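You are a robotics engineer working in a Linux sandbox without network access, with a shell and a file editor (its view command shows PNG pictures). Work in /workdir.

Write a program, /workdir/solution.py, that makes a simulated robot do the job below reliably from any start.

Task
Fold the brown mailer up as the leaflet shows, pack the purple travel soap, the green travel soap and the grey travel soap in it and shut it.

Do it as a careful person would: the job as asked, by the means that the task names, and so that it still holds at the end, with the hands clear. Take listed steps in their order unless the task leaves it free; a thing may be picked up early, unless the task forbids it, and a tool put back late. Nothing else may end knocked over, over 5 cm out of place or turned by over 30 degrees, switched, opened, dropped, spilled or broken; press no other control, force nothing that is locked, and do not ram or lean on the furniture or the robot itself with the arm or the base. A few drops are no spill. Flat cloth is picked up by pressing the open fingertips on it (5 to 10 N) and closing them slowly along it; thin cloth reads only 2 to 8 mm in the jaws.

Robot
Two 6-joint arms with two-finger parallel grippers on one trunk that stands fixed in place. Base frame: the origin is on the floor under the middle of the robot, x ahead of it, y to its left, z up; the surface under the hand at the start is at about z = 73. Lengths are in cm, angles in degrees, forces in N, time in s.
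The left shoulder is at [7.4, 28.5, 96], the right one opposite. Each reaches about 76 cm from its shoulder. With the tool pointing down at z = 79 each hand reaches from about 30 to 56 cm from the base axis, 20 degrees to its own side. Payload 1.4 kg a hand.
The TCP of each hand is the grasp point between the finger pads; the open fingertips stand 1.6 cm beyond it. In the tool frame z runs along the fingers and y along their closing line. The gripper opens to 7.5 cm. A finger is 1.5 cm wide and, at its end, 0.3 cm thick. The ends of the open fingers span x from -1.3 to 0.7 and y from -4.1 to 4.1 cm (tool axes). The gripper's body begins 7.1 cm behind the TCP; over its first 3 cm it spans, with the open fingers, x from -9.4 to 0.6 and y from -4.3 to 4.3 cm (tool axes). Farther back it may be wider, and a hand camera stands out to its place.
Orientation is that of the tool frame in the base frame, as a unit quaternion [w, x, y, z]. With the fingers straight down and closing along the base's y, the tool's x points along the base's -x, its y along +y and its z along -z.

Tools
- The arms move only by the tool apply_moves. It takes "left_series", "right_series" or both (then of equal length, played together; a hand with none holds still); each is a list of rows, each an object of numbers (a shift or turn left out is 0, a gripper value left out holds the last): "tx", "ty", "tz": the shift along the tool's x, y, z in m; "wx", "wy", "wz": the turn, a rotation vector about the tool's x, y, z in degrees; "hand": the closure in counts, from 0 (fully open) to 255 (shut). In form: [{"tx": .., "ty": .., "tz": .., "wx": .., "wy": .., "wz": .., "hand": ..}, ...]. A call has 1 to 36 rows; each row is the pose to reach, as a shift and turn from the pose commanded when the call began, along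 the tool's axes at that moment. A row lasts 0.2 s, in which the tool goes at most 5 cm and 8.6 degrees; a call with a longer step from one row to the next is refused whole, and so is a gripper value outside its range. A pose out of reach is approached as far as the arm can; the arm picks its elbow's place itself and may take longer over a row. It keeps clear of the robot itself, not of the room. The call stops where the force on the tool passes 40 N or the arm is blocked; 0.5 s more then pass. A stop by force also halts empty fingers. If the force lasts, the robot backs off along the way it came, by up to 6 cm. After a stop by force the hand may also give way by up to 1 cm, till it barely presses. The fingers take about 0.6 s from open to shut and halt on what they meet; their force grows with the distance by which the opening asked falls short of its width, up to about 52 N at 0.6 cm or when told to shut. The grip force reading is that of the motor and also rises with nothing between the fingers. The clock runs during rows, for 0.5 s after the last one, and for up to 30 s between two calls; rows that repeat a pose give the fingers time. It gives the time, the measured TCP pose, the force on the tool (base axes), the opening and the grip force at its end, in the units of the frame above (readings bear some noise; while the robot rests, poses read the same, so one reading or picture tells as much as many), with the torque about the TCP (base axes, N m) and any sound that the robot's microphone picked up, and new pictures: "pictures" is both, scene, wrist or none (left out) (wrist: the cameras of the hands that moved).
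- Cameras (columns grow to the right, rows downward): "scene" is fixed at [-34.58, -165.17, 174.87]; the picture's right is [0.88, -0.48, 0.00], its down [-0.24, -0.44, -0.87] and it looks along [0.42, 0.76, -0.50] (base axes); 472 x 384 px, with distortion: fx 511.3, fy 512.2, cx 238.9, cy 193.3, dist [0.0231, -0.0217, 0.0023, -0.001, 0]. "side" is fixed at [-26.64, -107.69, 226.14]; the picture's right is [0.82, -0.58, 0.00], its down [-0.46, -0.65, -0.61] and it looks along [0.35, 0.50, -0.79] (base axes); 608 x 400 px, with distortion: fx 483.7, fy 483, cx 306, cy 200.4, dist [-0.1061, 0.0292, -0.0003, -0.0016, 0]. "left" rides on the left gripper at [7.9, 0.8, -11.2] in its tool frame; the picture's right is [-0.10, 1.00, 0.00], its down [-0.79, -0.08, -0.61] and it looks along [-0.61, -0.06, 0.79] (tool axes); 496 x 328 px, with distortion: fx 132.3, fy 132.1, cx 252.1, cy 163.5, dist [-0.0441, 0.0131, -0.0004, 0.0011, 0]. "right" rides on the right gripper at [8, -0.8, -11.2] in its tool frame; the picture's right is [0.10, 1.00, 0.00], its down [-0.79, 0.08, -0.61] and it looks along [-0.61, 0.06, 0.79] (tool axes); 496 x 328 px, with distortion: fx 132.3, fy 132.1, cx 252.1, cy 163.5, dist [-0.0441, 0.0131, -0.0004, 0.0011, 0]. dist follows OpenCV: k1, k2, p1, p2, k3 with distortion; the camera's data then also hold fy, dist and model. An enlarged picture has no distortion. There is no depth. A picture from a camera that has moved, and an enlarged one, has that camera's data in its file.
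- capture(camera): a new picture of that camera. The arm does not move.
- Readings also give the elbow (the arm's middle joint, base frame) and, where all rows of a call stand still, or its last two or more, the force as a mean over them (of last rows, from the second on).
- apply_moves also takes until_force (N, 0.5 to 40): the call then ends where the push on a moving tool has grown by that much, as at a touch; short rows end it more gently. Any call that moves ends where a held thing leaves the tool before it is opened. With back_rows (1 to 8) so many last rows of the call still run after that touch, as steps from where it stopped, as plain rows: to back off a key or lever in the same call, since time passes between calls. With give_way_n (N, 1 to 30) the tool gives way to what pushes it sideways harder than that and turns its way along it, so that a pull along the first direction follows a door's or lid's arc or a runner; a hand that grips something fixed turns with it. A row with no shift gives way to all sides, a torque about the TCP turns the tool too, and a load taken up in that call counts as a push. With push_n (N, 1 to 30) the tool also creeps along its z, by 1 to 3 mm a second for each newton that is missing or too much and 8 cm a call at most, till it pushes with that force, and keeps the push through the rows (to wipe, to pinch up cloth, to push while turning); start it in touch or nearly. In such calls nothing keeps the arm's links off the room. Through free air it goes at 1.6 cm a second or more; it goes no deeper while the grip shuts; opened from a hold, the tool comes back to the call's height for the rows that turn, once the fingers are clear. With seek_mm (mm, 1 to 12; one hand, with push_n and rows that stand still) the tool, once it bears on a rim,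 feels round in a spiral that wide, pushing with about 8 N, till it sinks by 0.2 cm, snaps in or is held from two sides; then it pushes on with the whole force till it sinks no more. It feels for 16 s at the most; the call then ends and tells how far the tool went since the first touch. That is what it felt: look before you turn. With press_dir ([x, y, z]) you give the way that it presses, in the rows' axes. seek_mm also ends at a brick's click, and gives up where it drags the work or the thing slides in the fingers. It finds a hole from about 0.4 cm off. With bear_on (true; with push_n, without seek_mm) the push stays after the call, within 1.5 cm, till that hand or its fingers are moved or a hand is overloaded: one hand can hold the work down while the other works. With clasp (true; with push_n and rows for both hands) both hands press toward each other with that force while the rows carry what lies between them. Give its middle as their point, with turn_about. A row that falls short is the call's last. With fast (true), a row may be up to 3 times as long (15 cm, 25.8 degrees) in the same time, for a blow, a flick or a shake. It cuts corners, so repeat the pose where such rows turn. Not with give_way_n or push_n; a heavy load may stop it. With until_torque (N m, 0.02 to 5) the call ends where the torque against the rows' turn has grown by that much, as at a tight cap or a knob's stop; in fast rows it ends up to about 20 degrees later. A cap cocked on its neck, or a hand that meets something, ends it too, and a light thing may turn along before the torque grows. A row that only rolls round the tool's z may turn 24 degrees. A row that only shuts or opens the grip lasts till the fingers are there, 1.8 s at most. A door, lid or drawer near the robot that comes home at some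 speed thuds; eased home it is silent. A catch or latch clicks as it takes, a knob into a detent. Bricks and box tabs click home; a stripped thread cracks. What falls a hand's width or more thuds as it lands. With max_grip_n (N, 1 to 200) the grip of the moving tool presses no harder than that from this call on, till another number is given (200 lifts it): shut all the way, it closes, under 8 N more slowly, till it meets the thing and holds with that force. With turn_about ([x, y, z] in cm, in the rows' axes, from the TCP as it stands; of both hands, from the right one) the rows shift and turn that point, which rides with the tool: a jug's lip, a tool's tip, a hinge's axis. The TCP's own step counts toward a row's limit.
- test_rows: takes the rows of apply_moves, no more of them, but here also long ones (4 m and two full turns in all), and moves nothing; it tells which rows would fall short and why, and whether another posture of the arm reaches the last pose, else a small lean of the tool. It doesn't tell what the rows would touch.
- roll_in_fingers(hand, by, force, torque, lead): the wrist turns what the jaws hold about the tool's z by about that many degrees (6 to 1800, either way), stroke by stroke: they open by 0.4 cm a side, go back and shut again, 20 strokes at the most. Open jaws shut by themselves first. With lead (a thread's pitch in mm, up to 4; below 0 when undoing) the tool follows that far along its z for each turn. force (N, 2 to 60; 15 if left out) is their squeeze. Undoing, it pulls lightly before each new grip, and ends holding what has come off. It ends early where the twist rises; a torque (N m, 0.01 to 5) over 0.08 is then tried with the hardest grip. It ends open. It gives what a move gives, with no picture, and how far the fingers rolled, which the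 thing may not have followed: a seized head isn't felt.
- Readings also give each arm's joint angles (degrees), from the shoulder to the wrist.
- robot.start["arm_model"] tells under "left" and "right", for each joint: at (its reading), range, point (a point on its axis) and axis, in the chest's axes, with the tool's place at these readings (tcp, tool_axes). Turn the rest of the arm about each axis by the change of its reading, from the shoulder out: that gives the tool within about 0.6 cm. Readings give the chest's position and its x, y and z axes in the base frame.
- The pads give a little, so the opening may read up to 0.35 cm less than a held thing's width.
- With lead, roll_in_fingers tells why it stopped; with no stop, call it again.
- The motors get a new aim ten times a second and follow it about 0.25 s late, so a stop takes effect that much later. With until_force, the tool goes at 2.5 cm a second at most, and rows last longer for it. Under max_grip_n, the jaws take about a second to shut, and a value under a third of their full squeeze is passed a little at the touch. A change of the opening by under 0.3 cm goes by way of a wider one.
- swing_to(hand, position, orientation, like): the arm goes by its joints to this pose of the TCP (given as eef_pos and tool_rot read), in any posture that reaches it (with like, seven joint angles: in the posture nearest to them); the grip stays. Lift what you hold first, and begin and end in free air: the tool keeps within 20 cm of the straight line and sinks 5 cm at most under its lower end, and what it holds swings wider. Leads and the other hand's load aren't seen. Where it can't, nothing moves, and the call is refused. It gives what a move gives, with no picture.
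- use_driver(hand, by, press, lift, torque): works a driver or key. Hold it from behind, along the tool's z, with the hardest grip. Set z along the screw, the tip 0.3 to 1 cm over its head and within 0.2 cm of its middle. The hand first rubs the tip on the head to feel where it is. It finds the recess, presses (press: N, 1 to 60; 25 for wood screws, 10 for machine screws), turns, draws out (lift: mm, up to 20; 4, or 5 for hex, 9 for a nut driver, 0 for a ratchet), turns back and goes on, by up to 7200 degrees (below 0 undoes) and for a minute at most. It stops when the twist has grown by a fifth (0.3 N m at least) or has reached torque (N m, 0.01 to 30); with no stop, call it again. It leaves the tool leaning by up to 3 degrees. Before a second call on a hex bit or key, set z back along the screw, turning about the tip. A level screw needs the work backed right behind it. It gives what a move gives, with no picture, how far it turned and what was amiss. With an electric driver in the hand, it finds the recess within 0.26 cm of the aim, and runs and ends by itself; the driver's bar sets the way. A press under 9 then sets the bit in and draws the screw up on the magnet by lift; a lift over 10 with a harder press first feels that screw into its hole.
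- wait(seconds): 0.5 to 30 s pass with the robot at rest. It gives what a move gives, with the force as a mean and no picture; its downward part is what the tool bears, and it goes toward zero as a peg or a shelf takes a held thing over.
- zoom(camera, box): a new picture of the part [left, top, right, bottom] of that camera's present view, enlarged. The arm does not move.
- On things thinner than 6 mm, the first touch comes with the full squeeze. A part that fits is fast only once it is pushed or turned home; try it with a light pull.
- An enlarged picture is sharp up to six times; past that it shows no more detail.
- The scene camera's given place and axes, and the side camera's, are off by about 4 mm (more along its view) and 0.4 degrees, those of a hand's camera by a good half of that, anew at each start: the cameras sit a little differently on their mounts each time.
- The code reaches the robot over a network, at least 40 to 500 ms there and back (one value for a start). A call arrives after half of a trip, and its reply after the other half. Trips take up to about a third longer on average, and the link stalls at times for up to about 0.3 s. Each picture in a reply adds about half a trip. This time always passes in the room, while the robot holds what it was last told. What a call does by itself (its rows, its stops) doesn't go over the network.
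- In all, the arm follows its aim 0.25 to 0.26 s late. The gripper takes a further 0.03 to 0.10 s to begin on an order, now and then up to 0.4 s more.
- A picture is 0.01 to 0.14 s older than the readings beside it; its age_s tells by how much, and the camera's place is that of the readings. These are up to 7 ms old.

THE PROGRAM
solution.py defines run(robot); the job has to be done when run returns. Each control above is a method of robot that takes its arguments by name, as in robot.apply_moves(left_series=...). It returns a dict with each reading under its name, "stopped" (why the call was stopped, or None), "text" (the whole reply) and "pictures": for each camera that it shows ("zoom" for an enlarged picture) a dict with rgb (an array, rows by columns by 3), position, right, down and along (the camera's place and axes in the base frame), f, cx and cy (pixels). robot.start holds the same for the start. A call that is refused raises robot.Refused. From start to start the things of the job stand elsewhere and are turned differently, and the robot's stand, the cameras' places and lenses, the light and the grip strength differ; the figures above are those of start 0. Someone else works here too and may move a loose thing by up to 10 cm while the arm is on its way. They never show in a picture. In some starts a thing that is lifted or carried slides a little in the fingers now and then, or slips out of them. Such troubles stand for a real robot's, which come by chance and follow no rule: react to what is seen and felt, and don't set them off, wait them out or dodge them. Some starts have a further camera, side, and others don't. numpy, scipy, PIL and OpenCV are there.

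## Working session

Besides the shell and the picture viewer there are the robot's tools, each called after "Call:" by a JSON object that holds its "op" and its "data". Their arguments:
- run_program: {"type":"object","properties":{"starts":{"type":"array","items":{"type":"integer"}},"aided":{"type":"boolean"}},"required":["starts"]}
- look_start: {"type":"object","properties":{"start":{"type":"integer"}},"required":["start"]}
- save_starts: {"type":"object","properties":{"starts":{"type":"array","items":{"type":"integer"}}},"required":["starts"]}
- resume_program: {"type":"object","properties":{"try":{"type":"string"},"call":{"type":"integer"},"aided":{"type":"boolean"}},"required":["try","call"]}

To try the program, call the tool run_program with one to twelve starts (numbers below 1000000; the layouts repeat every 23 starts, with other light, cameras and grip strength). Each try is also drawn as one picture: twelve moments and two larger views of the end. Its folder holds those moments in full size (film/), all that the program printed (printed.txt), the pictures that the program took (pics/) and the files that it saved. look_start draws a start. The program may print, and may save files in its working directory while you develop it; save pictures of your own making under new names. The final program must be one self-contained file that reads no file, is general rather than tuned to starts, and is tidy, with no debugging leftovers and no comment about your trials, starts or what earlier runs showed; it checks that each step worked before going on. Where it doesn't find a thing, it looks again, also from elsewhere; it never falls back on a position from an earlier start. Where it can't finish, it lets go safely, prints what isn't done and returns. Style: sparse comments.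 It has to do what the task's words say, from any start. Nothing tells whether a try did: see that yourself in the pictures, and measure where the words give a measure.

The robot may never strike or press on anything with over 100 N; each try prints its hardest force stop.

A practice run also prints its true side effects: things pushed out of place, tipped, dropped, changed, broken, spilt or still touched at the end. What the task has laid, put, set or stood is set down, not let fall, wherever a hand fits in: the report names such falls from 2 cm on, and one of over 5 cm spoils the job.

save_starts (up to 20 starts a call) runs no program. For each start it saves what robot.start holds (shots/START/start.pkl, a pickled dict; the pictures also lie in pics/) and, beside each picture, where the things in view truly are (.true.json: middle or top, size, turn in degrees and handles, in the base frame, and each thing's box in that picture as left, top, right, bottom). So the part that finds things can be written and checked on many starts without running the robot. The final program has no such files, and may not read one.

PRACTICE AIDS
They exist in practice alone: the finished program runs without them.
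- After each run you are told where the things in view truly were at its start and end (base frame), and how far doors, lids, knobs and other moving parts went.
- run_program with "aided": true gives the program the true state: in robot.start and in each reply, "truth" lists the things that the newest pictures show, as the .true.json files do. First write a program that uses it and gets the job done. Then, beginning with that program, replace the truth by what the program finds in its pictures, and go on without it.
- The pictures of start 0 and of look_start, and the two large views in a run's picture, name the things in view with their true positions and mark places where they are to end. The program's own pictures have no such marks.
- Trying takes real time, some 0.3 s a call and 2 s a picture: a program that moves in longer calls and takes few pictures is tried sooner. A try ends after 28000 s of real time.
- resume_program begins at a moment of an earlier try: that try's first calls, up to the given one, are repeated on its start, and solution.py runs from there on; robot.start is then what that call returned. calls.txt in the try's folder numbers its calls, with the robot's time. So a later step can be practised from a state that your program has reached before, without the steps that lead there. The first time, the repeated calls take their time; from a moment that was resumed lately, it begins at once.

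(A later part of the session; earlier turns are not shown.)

View /workdir/v.png

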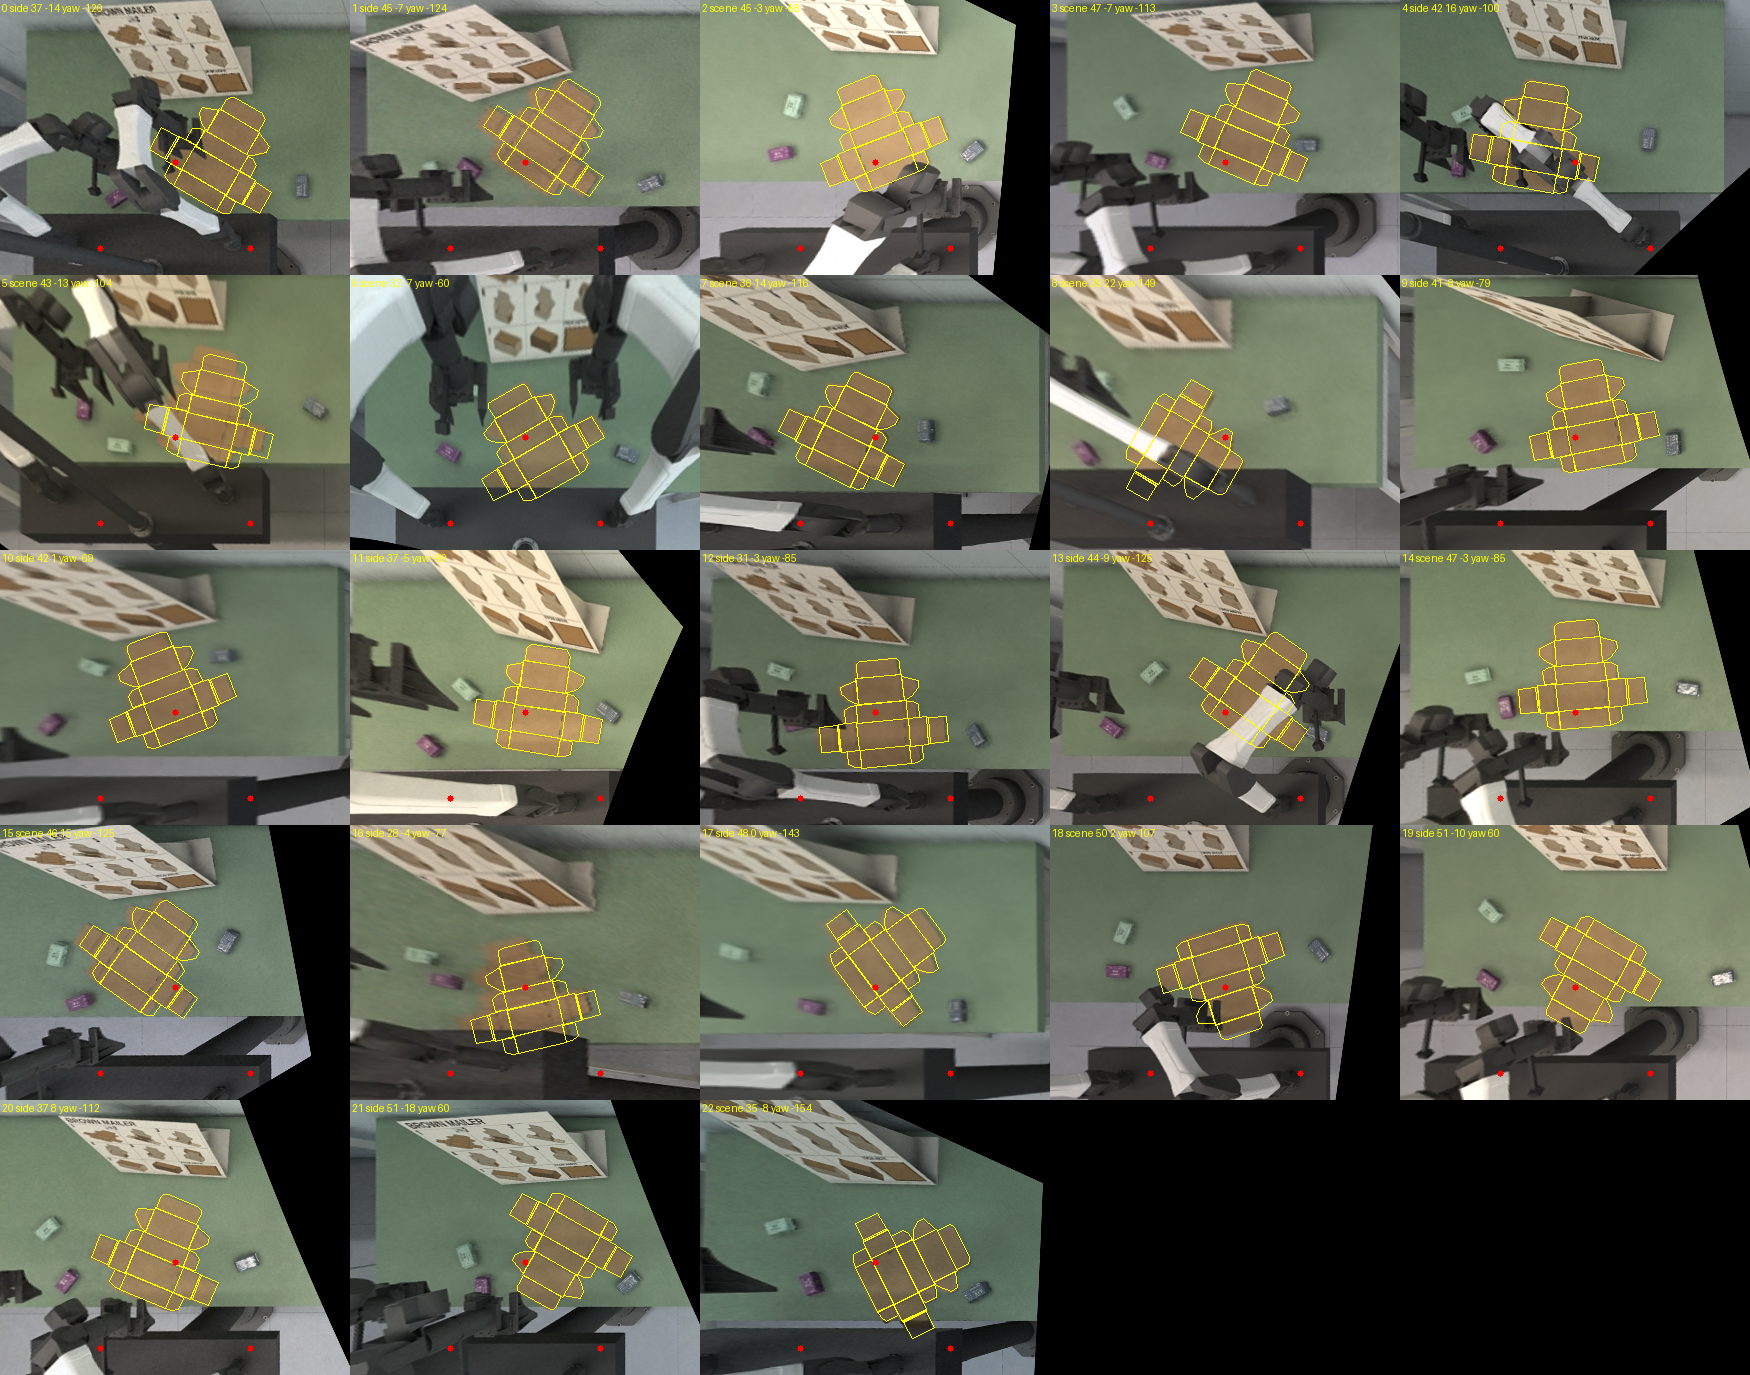

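```bash
cd /workdir; ls; ls src; wc -l src/*.py; cat src/a_core.py src/b_model.py src/c_shape.py
```

```text
006_start11.cal
006_start9.cal
b.txt
cal.py
cal2.py
cal3.py
design.py
dry.py
fitk.py
g1.py
g10.py
g2.py
g3.py
g4.py
g5.py
g6.py
g7.py
g8.py
g9.py
lay.py
montage.py
opt.py
pics
runs
shots
show.sh
solution.py
src
start0
t_cmd.py
t_ik.py
t_near.py
t_sight.py
tab.py
tab2.py
tools.py
v.png
v2.png
v3.png
__pycache__
a_core.py
b_model.py
c_shape.py
c_vis0.py
d_sight.py
e_motion.py
f_fold.py
g_lid.py
x_dev.py
x_lab.py
x_pry.py
  173 src/a_core.py
   54 src/b_model.py
   46 src/c_shape.py
   62 src/c_vis0.py
  218 src/d_sight.py
  230 src/e_motion.py
  355 src/f_fold.py
  113 src/g_lid.py
   49 src/x_dev.py
   67 src/x_lab.py
   31 src/x_pry.py
 1398 total
import re
from functools import lru_cache
from types import SimpleNamespace
import numpy as np
import cv2
from scipy.spatial.transform import Rotation as Rot
from scipy.ndimage import gaussian_filter, map_coordinates
from scipy.optimize import least_squares
from scipy.spatial.distance import cdist

SIDES = ('left', 'right')
UP = np.array([0.0, 0.0, 1.0])
TABLE = 73.0
JOINT_STIFFNESS = np.array([80.0, 80, 80, 10, 10, 10])
MOST_GIVE = 10.5, 18.0
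JOINT_FRICTION = np.array([0.3, 0.55, 0.5, 0.06, 0.06, 0.06])


def unit(v):
    v = np.asarray(v, float)
    return v / np.linalg.norm(v)


def cross(a, b):
    return np.array([a[1] * b[2] - a[2] * b[1], a[2] * b[0] - a[0] * b[2], a[0] * b[1] - a[1] * b[0]], float)


def rot(axis, deg):
    return cv2.Rodrigues(unit(axis) * np.radians(deg))[0]


def pose(p=(0, 0, 0), R=np.eye(3)):
    T = np.eye(4)
    T[:3, :3] = R
    T[:3, 3] = p
    return T


def inv(T):
    return pose(-T[:3, :3].T @ T[:3, 3], T[:3, :3].T)


def apply(T, pts):
    return np.asarray(pts, float) @ T[:3, :3].T + T[:3, 3]


def rotvec(R):
    return Rot.from_matrix(R).as_rotvec(degrees=True)


def turn(point, axis, deg):
    R = rot(axis, deg)
    return pose(np.asarray(point, float) - R @ np.asarray(point, float), R)


def blend(A, B, s):
    R = A[:3, :3] @ Rot.from_rotvec(s * rotvec(A[:3, :3].T @ B[:3, :3]), degrees=True).as_matrix()
    return pose(A[:3, 3] + s * (B[:3, 3] - A[:3, 3]), R)


def gap(A, B):
    return np.linalg.norm(A[:3, 3] - B[:3, 3]), np.linalg.norm(rotvec(A[:3, :3].T @ B[:3, :3]))


def axes(z, x):
    z = unit(z)
    x = unit(np.asarray(x, float) - z * np.dot(x, z))
    return np.column_stack([x, cross(z, x), z])


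def read_pose(reply, side):
    w, x, y, z = reply[side + '_tool_rot']
    return pose(reply[side + '_eef_pos'], Rot.from_quat([x, y, z, w]).as_matrix())


class Arm:
    """Closed-form kinematics of one arm, from the model that the robot reports."""

    def __init__(self, start, side):
        m = start['arm_model'][side]
        chest = pose(start['chest position'], np.array(start['chest axes']).T)
        pts = apply(chest, m['point'])
        ax = np.array(m['axis']) @ chest[:3, :3].T
        tool = chest @ pose(m['tcp'], np.array(m['tool_axes']).T)
        q = m['at']
        self.base = np.array([pts[0][0], pts[0][1], pts[1][2]])
        self.offset = np.linalg.norm((pts[1] - pts[0])[:2])
        self.upper = np.linalg.norm(pts[3] - pts[1])
        self.fore = np.linalg.norm(pts[4] - pts[3])
        wrist = pts[5] + unit(ax[5]) * np.dot(pts[6] - pts[5], unit(ax[5]))
        self.link = np.linalg.norm(wrist - pts[4])
        self.wrist = apply(inv(tool), wrist)
        f = pts[4] - pts[3]
        self.crank = q[1] + q[3] - np.degrees(np.arctan2(np.linalg.norm(f[:2]), f[2]))
        self.range = np.array([m['range'][i] for i in (0, 1, 3, 4, 5, 6)])
        self.usual = np.array([-30 * np.sign(self.base[1]), 35, 90, 35, 90, 0])

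    def solve(self, T):
        """Joint angles, the margin to the nearest limit (degrees), and the joints' places."""
        w = apply(T, self.wrist)
        d = w - self.base
        yaw = np.arctan2(d[1], d[0])
        out = np.array([np.cos(yaw), np.sin(yaw), 0.0])
        lat = np.array([-out[1], out[0], 0.0])
        z = T[:3, 2]
        side = np.degrees(np.arcsin(np.clip(z @ lat, -1, 1)))
        pitch = np.arctan2(z @ out, z[2]) % (2 * np.pi)
        along = out * np.sin(pitch) + UP * np.cos(pitch)
        k = cross(lat, along)
        roll = np.degrees(np.arctan2(-T[:3, 1] @ k, T[:3, 0] @ k))
        p4 = w - self.link * along
        shoulder = self.base + self.offset * out
        r, h = (p4 - shoulder) @ out, (p4 - shoulder)[2]
        span = np.hypot(r, h)
        c = (span ** 2 - self.upper ** 2 - self.fore ** 2) / (2 * self.upper * self.fore)
        bend = np.arccos(np.clip(c, -1, 1))
        a = np.arctan2(r, h) - np.arctan2(self.fore * np.sin(bend), self.upper + self.fore * np.cos(bend))
        q2, q3 = np.degrees(a), np.degrees(bend) + self.crank
        q = np.array([np.degrees(yaw), q2, q3, np.degrees(pitch) - q2 - q3, 90 - side, roll])
        margin = min(np.min(q - self.range[:, 0]), np.min(self.range[:, 1] - q),
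                     (self.upper + self.fore - 0.5 - span) * 4)
        elbow = shoulder + self.upper * (out * np.sin(a) + UP * np.cos(a))
        return q, margin, np.array([shoulder, elbow, p4, w])

    def within(self, T):
        """T, or a pose near it that keeps off the joints' limits and the arm's full stretch."""
        q, margin, _ = self.solve(T)
        if margin > 1:
            return T
        low = self.range[:, 0] + 1
        low[2] = self.crank + 12
        return self.bent(T, np.clip(q, low, self.range[:, 1] - 1) - q)

    def screws(self, T):
        """A point on each joint's axis, and that axis, with the tool at T."""
        q, _, (shoulder, elbow, p4, w) = self.solve(T)
        a = np.radians(q[0])
        lat = np.array([-np.sin(a), np.cos(a), 0.0])
        return [(self.base, UP), (shoulder, lat), (elbow, lat), (p4, lat),
                (w, cross(lat, unit(w - p4))), (w, T[:3, 2])]

    def bent(self, T, degrees):
        """The tool's pose after the joints have turned on from T by these angles."""
        for (p, a), d in list(zip(self.screws(T), degrees))[::-1]:
            T = turn(p, a, d) @ T
        return T

    def levers(self, T, point):
        return np.array([cross(a, apply(T, point) - p) / 100 for p, a in self.screws(T)])

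    def pressing(self, T, point, force, most=MOST_GIVE):
        """The command under which the soft joints rest at T while that tool point exerts the force."""
        give = np.degrees(self.levers(T, point) @ force / JOINT_STIFFNESS)
        return self.bent(T, give / max(1, *np.divide(gap(T, self.bent(T, give)), most)))

    def stiffness(self, T, point):
        """Newtons per centimetre by which that tool point is pushed aside."""
        levers = self.levers(T, point)
        return np.linalg.inv(100 * levers.T / JOINT_STIFFNESS @ levers)

    def exerted(self, command, T, point):
        """The force that the tool point exerts, from how far the joints stand off their command."""
        torque = np.radians(self.solve(command)[0] - self.solve(T)[0]) * JOINT_STIFFNESS
        return np.linalg.lstsq(self.levers(T, point) / JOINT_FRICTION[:, None], torque / JOINT_FRICTION, rcond=None)[0]

    def error_terms(self, T):
        """How offset, sag and gear error of each joint enter its true angle."""
        q, _, (shoulder, elbow, p4, w) = self.solve(T)
        masses = [(1.2, (shoulder + elbow) / 2), (1.0, (elbow + p4) / 2), (0.45, (p4 + w) / 2), (0.4, w),
                  (0.75, apply(T, [-4, 0, -9.5]))]
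        load = [sum(m * 0.098 * cross(UP, c - p) @ a for m, c in masses[max(i - 1, 0):])
                for i, (p, a) in enumerate(self.screws(T))]
        return np.hstack([np.eye(6), np.diag(load / np.array([1, 5, 5, 1, 1, 1])), np.diag(np.radians(q - self.usual))])
from a_core import *

# The blank in its own frame: x to the right, y towards the lid, z up from the table.
CARD = 0.3
HALF_OUTLINES = {
    'base': (None, None, [(10.33, -5.4), (10.33, 5.4)]),
    'front': ('base', (0, -5.4), [(10.0, -12.68), (10.0, -5.4)]),
    'back': ('base', (0, 5.4), [(10.0, 5.4), (10.0, 12.68)]),
    'lid': ('back', (0, 12.68), [(9.22, 12.68), (9.22, 23.18)]),
    'tuck': ('lid', (0, 23.18), [(8.72, 23.18), (8.72, 27.7), (8.55, 28.55), (8.05, 29.3), (7.3, 29.8), (6.4, 29.98)]),
}
SIDE_OUTLINES = {
    'outer': ('base', 10.33, [(10.33, -5.55), (17.63, -5.55), (17.63, 5.55), (10.33, 5.55)]),
    'top': ('outer', 17.63, [(17.63, -5.2), (18.33, -5.2), (18.33, 5.2), (17.63, 5.2)]),
    'inner': ('top', 18.33, [(18.33, -5.18), (25.45, -4.9), (25.45, 4.9), (18.33, 5.18)]),
    'ear_f': ('front', 10.0, [(10.0, -12.52), (12.5, -12.35), (14.95, -10.95), (14.95, -6.1), (14.55, -5.72), (10.0, -5.72)]),
    'ear_b': ('back', 10.0, [(10.0, 5.72), (14.55, 5.72), (14.95, 6.1), (14.95, 10.95), (12.5, 12.35), (10.0, 12.52)]),
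    'wing': ('lid', 9.22, [(9.22, 13.0), (10.3, 13.2), (11.4, 13.7), (12.8, 14.7), (14.2, 16.0), (15.55, 17.5),
                           (15.55, 20.35), (9.22, 22.6)]),
}
SIGN = {'R': 1, 'L': -1}


def build_panels():
    panels = {}
    for name, (parent, pivot, half) in HALF_OUTLINES.items():
        outline = half + [(-x, y) for x, y in half[::-1]]
        panels[name] = (parent, pivot and np.array([*pivot, CARD / 2]), pivot and unit([0, pivot[1], 0]), np.array(outline))
    for s, k in SIGN.items():
        for name, (parent, x, outline) in SIDE_OUTLINES.items():
            parent = parent + s if parent in SIDE_OUTLINES else parent
            outline = np.array(outline)[::k] * [k, 1]
            panels[name + s] = (parent, np.array([k * x, 0, CARD / 2]), np.array([k, 0.0, 0]), outline)
    return panels


PANELS = build_panels()
HINGES = [n for n in PANELS if n != 'base']
FLAT = {n: 0.0 for n in HINGES}


def panel_frames(angles):
    """For each panel, the transform from its place in the flat blank to its place when folded."""
    frames = {'base': np.eye(4)}
    for name in HINGES:
        parent, pivot, out, _ = PANELS[name]
        frames[name] = frames[parent] @ turn(pivot, np.cross(out, UP), angles[name])
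    return frames


def inside(poly, xy, margin=0.0):
    e = np.roll(poly, -1, 0) - poly
    n = np.column_stack([e[:, 1], -e[:, 0]]) / np.linalg.norm(e, axis=1)[:, None]
    return np.max(xy @ n.T - np.sum(poly * n, 1), axis=-1) < margin
from b_model import *


@lru_cache(maxsize=None)
def hand_spheres(width):
    """Spheres (x, y, z, radius) that fill the gripper, in the tool frame."""
    out = []
    for z in (1.4, 0.8, 0.1, -0.7, -1.6, -2.6, -3.8, -5.2, -6.6):
        r = np.interp(-z, [-1.6, 1.3, 5.3], [0.16, 0.38, 1.15])
        heel = np.interp(-z, [-1.6, 2.7, 4.2], [-0.45, -4.6, -9.2])
        for x in np.linspace(0.75 - r, heel + r, 2 + int((0.7 - heel - 2 * r) / (0.4 + r))):
            out += [(x, k * (width / 2 + r), z, r) for k in (1, -1)]
    out += [(x, y, -8.6, 1.4) for x in np.linspace(-8, -0.5, 5) for y in np.linspace(-2.9, 2.9, 4)]
    out += [(-4.4, 0, z, 3.0) for z in (-11, -13.5, -16, -18.5)] + [(-8, 0, -11.5, 1.6)]
    out += [(x, 0, -12, 0.9) for x in (-0.5, 1.2, 2.9, 4.6, 6.2)] + [(8.3, 0, -11.7, 2.2)]
    return np.array(out)


def arm_spheres(arm, T, width):
    """Spheres that fill the hand and its arm, in the base frame, and the margin to the joint limits."""
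    _, margin, (shoulder, elbow, p4, w) = arm.solve(T)
    hand = hand_spheres(round(float(width), 1))
    lat = np.cross(UP, unit((w - arm.base) * [1, 1, 0]))
    motor = np.cross(lat, unit(w - p4))
    links = [(*(w - d * motor), 3.2) for d in (4, 7)] + [(*p4, 3.8), (*(p4 + w) / 2, 3.5)]
    links += [(*(p4 + s * (elbow - p4)), 3.6) for s in np.linspace(0.15, 1, 6)]
    links += [(*(elbow + s * (shoulder - elbow)), 4.0) for s in (0.2, 0.4, 0.6)]
    return np.vstack([np.column_stack([apply(T, hand[:, :3]), hand[:, 3]]), links]), margin


def block_distance(spheres, low, high):
    d = np.maximum(low - spheres[:, :3], spheres[:, :3] - high)
    return np.linalg.norm(np.maximum(d, 0), axis=1) + np.minimum(d.max(1), 0) - spheres[:, 3]


def mutual_distance(a, b):
    return np.min(cdist(a[:, :3], b[:, :3]) - a[:, 3:] - b[:, 3])


def panel_distance(spheres, frame, outline):
    p = apply(inv(frame), spheres[:, :3])
    e = np.roll(outline, -1, 0) - outline
    d = p[:, None, :2] - outline
    t = np.clip(np.sum(d * e, 2) / np.sum(e * e, 1), 0, 1)
    side = np.linalg.norm(d - t[..., None] * e, axis=2).min(1) * ~inside(outline, p[:, :2])
    return np.hypot(side, p[:, 2] - CARD / 2) - CARD / 2 - spheres[:, 3]
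```

```bash
cd /workdir; cat src/d_sight.py src/e_motion.py
```

```text
from c_shape import *


def build_edges(step=0.6):
    points, outward, owner = [], [], []
    for i, (_, _, _, outline) in enumerate(PANELS.values()):
        for a, b in zip(outline, np.roll(outline, -1, 0)):
            count = max(1, int(np.linalg.norm(b - a) / step))
            for s in (np.arange(count) + 0.5) / count:
                points.append([*(a + s * (b - a)), CARD / 2])
                outward.append(unit([(b - a)[1], (a - b)[0], 0]))
                owner.append(i)
    return np.array(points), np.array(outward), np.array(owner)


def build_lineage():
    carried = np.zeros((len(PANELS), len(HINGES)))
    for i, name in enumerate(PANELS):
        while name != 'base':
            carried[i, HINGES.index(name)] = 1
            name = PANELS[name][0]
    return carried


EDGE_POINTS, EDGE_OUTWARD, EDGE_OWNER = build_edges()
LINEAGE = build_lineage()


def small_pose(x):
    return pose(x[3:6], cv2.Rodrigues(np.radians(x[:3]))[0])


def twist(point, axis):
    return np.radians(np.r_[axis, cross(point, axis)])


def frame_twists(T):
    """The twists of a degree about, and a centimetre along, each axis of the frame."""
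    return np.column_stack([twist(T[:3, 3], a) for a in T[:3, :3].T] + [np.r_[0, 0, 0, a] for a in T[:3, :3].T])


def first_hit(eye, points, frames):
    """For the ray through each point: how far on it meets card (1 = at the point), and on which panel."""
    depth, which = np.full(len(points), np.inf), np.full(len(points), -1)
    for i, (frame, (_, _, _, outline)) in enumerate(zip(frames, PANELS.values())):
        back = inv(frame)
        o = apply(back, eye)
        d = apply(back, points) - o
        t = (CARD / 2 - o[2]) / np.where(abs(d[:, 2]) < 1e-9, 1e-9, d[:, 2])
        hit = (t > 0) & (t < depth) & inside(outline, o[:2] + t[:, None] * d[:, :2], 0.12)
        depth[hit], which[hit] = t[hit], i
    return depth, which


class View:
    """One picture, with the camera's pose as far as it is known."""

    def __init__(self, name, picture, reading=None):
        self.name, self.picture, self.reading = name, picture, reading
        u, _, v = np.linalg.svd(np.column_stack([picture[k] for k in ('right', 'down', 'along')]))
        self.pose = self.given = pose(picture['position'], u @ v)
        self.rgb = gaussian_filter(picture['rgb'].astype(np.float32), (0.7, 0.7, 0))
        self.light = self.rgb.sum(2) + 15
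        self.red = (self.rgb[..., 0] - self.rgb[..., 1]) / self.light
        self.size = np.array(self.light.shape[::-1])

    def project(self, points):
        c = self.picture
        d = apply(inv(self.pose), points)
        z = np.maximum(d[..., 2], 0.3 * np.linalg.norm(d, axis=-1))
        x, y = d[..., 0] / z, d[..., 1] / z
        k1, k2, p1, p2, k3 = c.get('dist', np.zeros(5))
        r = x * x + y * y
        g = 1 + k1 * r + k2 * r * r + k3 * r ** 3
        return np.stack([c['cx'] + c['f'] * (x * g + 2 * p1 * x * y + p2 * (r + 2 * x * x)),
                         c['cy'] + c.get('fy', c['f']) * (y * g + p1 * (r + 2 * y * y) + 2 * p2 * x * y)], -1)

    def shows(self, points, border=3):
        uv = self.project(points)
        d = apply(inv(self.pose), points)
        return np.all((uv > border) & (uv < self.size - 1 - border), -1) & (d[..., 2] > 0.3 * np.linalg.norm(d, axis=-1))

    def sample(self, image, uv):
        return map_coordinates(image, [uv[..., 1], uv[..., 0]], order=1, mode='nearest')

    def hidden(self, points, spheres):
        eye = self.pose[:3, 3]
        c = spheres[:, :3] - eye
        keep = np.linalg.norm(c, axis=1) > spheres[:, 3] + 3.5
        c, r = c[keep], spheres[keep, 3] + 0.25
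        span = np.linalg.norm(points - eye, axis=1)
        along = (points - eye) / span[:, None] @ c.T
        return np.any((np.sum(c * c, 1) - along ** 2 < r * r) & (along > 0) & (along < span[:, None]), 1)

    def edges(self, frames, spheres):
        """The mailer's edges that this view should show."""
        eye = self.pose[:3, 3]
        F = frames[EDGE_OWNER]
        X = np.einsum('nij,nj->ni', F[:, :3, :3], EDGE_POINTS) + F[:, :3, 3]
        out = np.einsum('nij,nj->ni', F[:, :3, :3], EDGE_OUTWARD)
        face = F[:, :3, 2]
        span = np.linalg.norm(X - eye, axis=1)
        across = np.cross(np.cross(face, out), X - eye)
        across /= np.linalg.norm(across, axis=1)[:, None]
        across *= np.where(np.sum(across * out, 1) < 0, -1, 1)[:, None]
        depth, _ = first_hit(eye, X - 0.05 * out, frames)
        keep = self.shows(X) & ((1 - depth) * span < 0.45)
        keep[keep] = ~self.hidden(X[keep], spheres)
        X, face, across, owner, out = X[keep], face[keep], across[keep], EDGE_OWNER[keep], out[keep]
        X = X + face * (CARD / 2 * np.clip(np.sum(face * across, 1) * 4, -1, 1))[:, None]
        free = np.all([first_hit(eye, X + d * across, frames)[1] < 0 for d in (0.3, 0.7)], 0)
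        uv = self.project(X)
        tangent = self.project(X + 0.05 * np.cross(face, out)) - uv
        normal = tangent[:, ::-1] * [1, -1] / np.linalg.norm(tangent, axis=1)[:, None].clip(1e-9)
        scale = np.sum((self.project(X + 0.05 * across) - uv) * normal, 1) / 0.05
        return dict(X=X, across=across, owner=owner, free=free, uv=uv, step=normal * scale[:, None], pixel=1 / abs(scale))

    def match(self, e, reach):
        """How far across each edge the picture shows it (cm), and how clearly."""
        reach = np.maximum(reach, 2.5 * e['pixel'])
        pitch = np.maximum(reach / 24, 0.6 * e['pixel'])
        s = np.arange(-30, 31) * pitch[:, None]
        red = self.sample(self.red, e['uv'][:, None] + s[..., None] * e['step'][:, None])
        score = (red[:, 4:-8] - red[:, 8:-4]) * (red[:, :-12] > 0.045) * (red[:, 12:] < red[:, :-12] - 0.06)
        score *= e['free'][:, None]
        s = s[:, 6:-6]
        best = np.argmax(np.minimum(score, 0.08) * (1.2 - (s / reach[:, None]) ** 2).clip(0), 1)[:, None]
        near = score * (abs(np.arange(s.shape[1]) - best) <= 4)
        peak = near.max(1)
        weight = (near - 0.5 * peak[:, None]).clip(0) + 1e-12
        return np.sum(weight * s, 1) / weight.sum(1), (peak > 0.02) * 1.0


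class Sight:
    """Keeps the mailer's pose, its fold angles and the errors of arms and cameras, and fits them to pictures."""

    def __init__(self, arms):
        self.arms = arms
        arm = [2.5, 2.5, 2, 2.5, 2.5, 3] + [0.6] * 6 + [0.5] * 6 + [0.25] * 6
        self.slots = {'left': slice(0, 24), 'right': slice(24, 48), 'scene': slice(48, 54), 'side': slice(54, 60)}
        self.errors = np.zeros(60)
        self.cover = np.diag(np.square(arm * 2 + [0.4, 0.4, 0.4, 0.4, 0.4, 0.8] * 2))
        self.local = {side: np.zeros(6) for side in SIDES}
        self.box = np.eye(4)
        self.angles = dict(FLAT)

    def true(self, side, reading):
        arm = self.arms[side]
        return arm.bent(reading, arm.error_terms(reading) @ self.errors[self.slots[side]][:18] + self.local[side])

    def aim(self, side, T):
        reading = T
        for _ in range(3):
            reading = reading @ inv(self.true(side, reading)) @ T
        return reading

    def frames(self, box=None, angles=None):
        return (self.box if box is None else box) @ np.array(list(panel_frames(angles or self.angles).values()))

    def place(self, view, errors=None, jitter=np.zeros(6)):
        """Sets the view's pose; gives its twists for the lasting errors and for the passing ones."""
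        x = (self.errors if errors is None else errors)[self.slots[view.name]]
        if view.reading is None:
            view.pose = view.given @ small_pose(x + 0.1 * jitter)
            return frame_twists(view.pose), 0.1 * frame_twists(view.pose)
        arm = self.arms[view.name]
        terms = arm.error_terms(view.reading)
        view.pose = arm.bent(view.reading, terms @ x[:18] + jitter) @ inv(view.reading) @ view.given @ small_pose(x[18:])
        joints = np.column_stack([twist(*s) for s in arm.screws(view.reading)])
        return np.hstack([joints @ terms, frame_twists(view.pose)]), joints

    def fit(self, views, spheres, slide, doubts, box=None, angles=None):
        """Fits the edges in the views. slide: doubt of the box's place (cm); doubts: of the folds (degrees)."""
        box0, angles0 = (self.box if box is None else box), (angles or self.angles)
        size = 79 + 6 * len(views)
        prior = np.diag(1 / np.r_[np.ones(60), slide * 4, slide, slide, [doubts.get(h, 1.0) for h in HINGES],
                                  [0.3] * 6 * len(views)] ** 2)
        prior[:60, :60] = np.linalg.inv(self.cover)
        u, cover, spread = np.zeros(size), np.linalg.inv(prior), np.linalg.inv(prior)
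        for shrink in (1, 0.7, 0.5, 0.3, 0.2, 0.1, 0.05, 0, 0):
            box = box0 @ small_pose(np.r_[0, 0, u[60:63], 0])
            angles = {h: angles0[h] + d for h, d in zip(HINGES, u[63:79])}
            frames = self.frames(box, angles)
            hinges = np.column_stack([twist(apply(F, p), F[:3, :3] @ cross(o, UP))
                                      for F, (_, p, o, _) in zip(frames[1:], list(PANELS.values())[1:])])
            parts = []
            for i, view in enumerate(views):
                lasting, passing = self.place(view, self.errors + u[:60], u[79 + 6 * i:85 + 6 * i])
                e = view.edges(frames, spheres)
                w = np.hstack([np.cross(e['X'], e['across']), e['across']])
                J = np.zeros((len(w), size))
                J[:, self.slots[view.name]] = -w @ lasting
                J[:, 79 + 6 * i:85 + 6 * i] = -w @ passing
                J[:, 60:63] = w @ frame_twists(box)[:, 2:5]
                J[:, 63:79] = w @ hinges * LINEAGE[e['owner']]
                reach = 0.3 + 2.2 * np.sqrt(np.sum(J @ (shrink ** 2 * spread + cover * (shrink < 1)) * J, 1)).clip(0, 2)
                offset, clear = view.match(e, reach)
                parts.append((J, offset, clear, reach, 0.1 + e['pixel'], e['owner'], e['free']))
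                view.found = e, offset, clear
            J, offset, clear, reach, noise, owner, free = map(np.concatenate, zip(*parts))
            step = np.zeros(size)
            for soft in (0.6, 0.35, 0.25):
                weight = clear / noise ** 2 / (1 + ((offset - J @ step) / (soft * reach)) ** 2) ** 2
                cover = np.linalg.inv(prior + J.T * weight @ J)
                step = cover @ (J.T @ (weight * offset) - prior @ u)
            u += step
        good = (clear > 0) & (abs(offset - J @ step) < 0.06 + noise * 0.6)
        return SimpleNamespace(
            box=box0 @ small_pose(np.r_[0, 0, u[60:63], 0]), angles={h: angles0[h] + d for h, d in zip(HINGES, u[63:79])},
            doubts=dict(zip(HINGES, np.sqrt(np.diag(cover))[63:79])), errors=self.errors + u[:60], cover=cover[:60, :60],
            local={v.name: u[79 + 6 * i:85 + 6 * i] for i, v in enumerate(views) if v.name in SIDES},
            good=int(good.sum()), share=good[free].mean() if free.any() else 0.0, strain=float(u @ prior @ u),
            support={n: (int(good[owner == i].sum()), int(np.sum(free & (owner == i)))) for i, n in enumerate(PANELS)})

    def accept(self, fit):
        self.box, self.angles, self.errors = fit.box, fit.angles, fit.errors
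        self.cover = fit.cover + 1e-4 * np.eye(60)
        self.local.update(fit.local)
from d_sight import *

SHELF = np.array([-10, -40, 80.5]), np.array([15.5, 40, 86.5])
TIP = np.array([0.15, 0.0, 1.5])
OPEN = 7.5


class Trouble(Exception):
    pass


def other(side):
    return SIDES[side == 'left']


def tip_at(point, R, tip=TIP):
    return pose(np.asarray(point, float) - R @ tip, R)


class Rig:
    """Moves the arms, in true coordinates, and looks."""

    def __init__(self, robot):
        self.robot = robot
        self.arms = {s: Arm(robot.start, s) for s in SIDES}
        self.sight = Sight(self.arms)
        self.fixed = {n: View(n, p) for n, p in robot.start['pictures'].items() if n not in SIDES}
        self.lenses = {s: View(s, robot.start['pictures'][s], read_pose(robot.start, s)) for s in SIDES}
        self.command = {s: read_pose(robot.start, s) for s in SIDES}
        self.opening = {s: OPEN for s in SIDES}
        self.grip_limit = {s: 200 for s in SIDES}
        self.reply = robot.start
        self.blocks = {}
        self.adrift = set()
        self.carrying = False
        self.random = np.random.default_rng(0)

    def reading(self, side):
        return read_pose(self.reply, side)

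    def width(self, side):
        return self.reply[side + '_gripper_width']

    def where(self, side):
        return self.sight.true(side, self.reading(side))

    def spheres(self, side):
        return arm_spheres(self.arms[side], self.where(side), self.width(side))[0]

    def aim(self, side, T, force=None, tip=TIP, most=MOST_GIVE):
        T = self.sight.aim(side, T)
        return self.arms[side].within(T if force is None else self.arms[side].pressing(T, tip, force, most))

    def play(self, plans, **options):
        """plans: for each hand, rows of (command, opening). Tells whether all of them ran as asked."""
        count = len(next(iter(plans.values())))
        for first in range(0, count, 36):
            series = {}
            for side, rows in plans.items():
                series[side + '_series'] = []
                for T, opening in rows[first:first + 36]:
                    D = inv(self.command[side]) @ T
                    values = np.r_[D[:3, 3] / 100, rotvec(D[:3, :3]), np.clip(255 * (1 - opening / OPEN), 0, 255)]
                    series[side + '_series'].append(dict(zip(('tx', 'ty', 'tz', 'wx', 'wy', 'wz', 'hand'), values.tolist())))
                self.command[side], self.opening[side] = T, opening
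            self.reply = self.robot.apply_moves(**series, **options)
            rest = {s: plans.get(s, [(self.command[s], self.opening[s])] * count) for s in SIDES}
            if 'now the measured' in self.reply['text']:
                self.command = {side: self.reading(side) for side in SIDES}
            slip = re.search(r'row (\d+).*left the tool', self.reply['stopped'] or '')
            if slip and not self.carrying:
                rest = {s: list(zip(*rows[first + int(slip[1]) - 1:])) for s, rows in rest.items()}
                return self.together({s: r[0] for s, r in rest.items()}, {s: r[1] for s, r in rest.items()}, 4.6, **options)
            if self.reply['stopped'] or 'out of reach' in self.reply['text']:
                self.adrift.update(SIDES)
                if re.search('force|blocked', self.reply['stopped'] or ''):
                    raise Trouble(self.reply['stopped'])
                return False
        return True

    def anchor(self, side):
        """In free air, after a call that ended early: makes sure of the pose that the robot holds as commanded."""
        T = self.reading(side)
        try:
            self.reply = self.robot.swing_to(hand=side, position=T[:3, 3].tolist(), orientation=list(self.reply[side + '_tool_rot']),
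                                             like=list(self.reply[side + '_joint angles']))
        except self.robot.Refused:
            pass
        self.command[side] = T
        self.adrift.discard(side)

    def together(self, commands, openings={}, speed=1.5, **options):
        """Leads each hand through its commands, all in step; speed: cm in a row."""
        plans = {side: [(self.command[side], self.opening[side])] for side in commands}
        for i in range(len(next(iter(commands.values())))):
            gaps = [gap(plans[side][-1][0], commands[side][i]) for side in plans]
            count = 1 + int(max(max(far / speed, angle / min(8, 5 * speed)) for far, angle in gaps))
            for side, rows in plans.items():
                last, was = rows[-1]
                opening = openings[side][i] if side in openings else was
                rows += [(blend(last, commands[side][i], s), was + s * (opening - was)) for s in np.arange(1, count + 1) / count]
        return self.play({side: rows[1:] for side, rows in plans.items()}, **options)

    def move(self, side, commands, opening=None, speed=1.5, grip=None, **options):
        if grip is not None and grip != self.grip_limit[side]:
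            options['max_grip_n'] = self.grip_limit[side] = grip
        return self.together({side: commands}, {} if opening is None else {side: np.broadcast_to(opening, len(commands))}, speed, **options)

    def jaws(self, side, opening, grip=200):
        return self.move(side, [self.command[side]], opening, grip=grip)

    def settle(self, side, T, within=0.12):
        """Goes straight to T and takes out what friction leaves."""
        goal = self.aim(side, T)
        self.move(side, [goal])
        for _ in range(3):
            miss = goal[:3, 3] - self.reading(side)[:3, 3]
            if np.linalg.norm(miss) < within or np.linalg.norm(miss) > 1.0:
                break
            self.move(side, [pose(miss) @ self.command[side]])

    def wait(self, seconds):
        self.reply = self.robot.wait(seconds=seconds)

    def room_check(self, side, width):
        """A function that gives the clearances (cm) of this arm, at a pose, to everything known."""
        panels = [(F, p[3], apply(F, [*p[3].mean(0), 0])) for F, p in zip(self.sight.frames(), PANELS.values())
                  if apply(F, np.pad(p[3], ((0, 0), (0, 1))))[:, 2].max() > TABLE + 0.4]
        neighbour = self.spheres(other(side))

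        def clearances(T):
            S, margin = arm_spheres(self.arms[side], T, width)
            card = 9.0
            for F, outline, middle in panels:
                close = S[np.linalg.norm(S[:, :3] - middle, axis=1) - S[:, 3] < 14]
                card = min(card, panel_distance(close, F, outline).min(initial=9))
            things = [block_distance(np.column_stack([apply(inv(F), S[:, :3]), S[:, 3]]), -half, half).min()
                      for F, half in self.blocks.values()]
            return np.array([margin / 2, np.min(S[:, 2] - S[:, 3]) - TABLE - CARD, block_distance(S[:-3], *SHELF).min(),
                             mutual_distance(S, neighbour), card, min(things, default=9)])
        return clearances

    def route(self, side, goal, width):
        """A clear way by the joints from where the hand is to the goal, as poses."""
        arm, start = self.arms[side], self.where(side)
        clearances = self.room_check(side, width)
        ends = [(T, clearances(T)) for T in (start, goal)]
        q0, q1 = arm.solve(start)[0], arm.solve(goal)[0]
        if ends[1][1][0] < 0:
            raise Trouble('the %s hand cannot reach its place' % side)

        def at(q):
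            return arm.bent(start, q - q0)

        def free(T):
            need = np.min([c - 0.25 + 0.2 * max(0, np.dot(gap(T, E), [1, 0.2]) - 1) for E, c in ends] + [np.full(6, 1.8)], 0)
            return np.all(clearances(T) > need)

        def steps(a, b):
            count = 1 + int(np.max(abs(b - a) * [1.0, 0.9, 0.7, 0.45, 0.35, 0.25]) / 1.6)
            return [a + s * (b - a) for s in np.arange(1, count + 1) / count]

        def joined(a, b):
            qs = steps(a, b)
            return all(free(at(q)) for q in qs[2::4] + qs[0::4] + qs[1::2])

        def exits(T, q):
            found = [q]
            for shift in (6 * UP, -6 * T[:3, 2], 12 * UP, 10 * UP - 6 * T[:3, 2], 20 * UP):
                r, margin, _ = arm.solve(pose(shift) @ T)
                if margin > 2 and joined(q, r):
                    found.append(r)
            return found

        def ways():
            yield [q0, q1]
            outs, ins = exits(start, q0), exits(goal, q1)
            for a, b in sorted(((a, b) for a in outs for b in ins), key=lambda p: np.abs(np.r_[p[0] - q0, p[1] - q1]).sum()):
                yield [q0, a, b, q1]
            for i in range(150):
                a, b = outs[self.random.integers(len(outs))], ins[self.random.integers(len(ins))]
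                via = np.clip((a + b) / 2 + self.random.normal(0, 10 + i / 5, 6), arm.range[:, 0] + 5, arm.range[:, 1] - 5)
                if np.allclose(arm.solve(at(via))[0], via, atol=0.5) and free(at(via)):
                    yield [q0, a, via, b, q1]

        for way in ways():
            legs = list(zip(way, way[1:]))
            if all(joined(a, b) for a, b in (legs[1:-1] or legs)):
                return [at(q) for a, b in legs if np.any(a != b) for q in steps(a, b)[::-2][::-1]] or [goal]
        raise Trouble('no clear way for the %s hand' % side)

    def travel(self, side, goal, opening=None):
        opening = self.opening[side] if opening is None else opening
        if side in self.adrift:
            self.anchor(side)
        if opening < self.opening[side]:
            self.jaws(side, opening)
        way = self.route(side, goal, self.width(side))
        if not self.move(side, [self.aim(side, T) for T in way], speed=4.5):
            raise Trouble('the %s arm was stopped on its way' % side)
        if opening > self.opening[side]:
            self.jaws(side, opening)

    def picture(self, name, points):
        """An enlarged picture of the part of that camera's view that holds the points."""
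        if name in SIDES:
            lens = self.lenses[name]
            lens.pose = self.where(name) @ inv(lens.reading) @ lens.given
            low, high = np.array([70, 0]), np.array([lens.size[0] - 70, 0.68 * lens.size[1]])
        else:
            lens = self.fixed[name]
            low, high = np.zeros(2), lens.size
        uv = lens.project(points[lens.shows(points)])
        if len(uv) < 3:
            return None
        a, b = np.clip(uv.min(0) - 8, low, high), np.clip(uv.max(0) + 8, low, high)
        half = np.max(np.maximum((b - a) / lens.size, 1 / 6)) * lens.size / 2
        middle = np.clip((a + b) / 2, half, lens.size - half)
        reply = self.robot.zoom(camera=name, box=np.r_[middle - half, middle + half].round().astype(int).tolist())
        return View(name, reply['pictures']['zoom'], self.reading(name) if name in SIDES else None)

    def views(self, names):
        F = self.sight.frames()[EDGE_OWNER[::4]]
        points = np.einsum('nij,nj->ni', F[:, :3, :3], EDGE_POINTS[::4]) + F[:, :3, 3]
        return [v for v in (self.picture(n, points) for n in names) if v]

    def look(self, names, slide=0.5, doubts={}):
        fit = self.sight.fit(self.views(names), np.vstack([self.spheres(s) for s in SIDES]), slide, doubts)
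        self.sight.accept(fit)
        return fit
```

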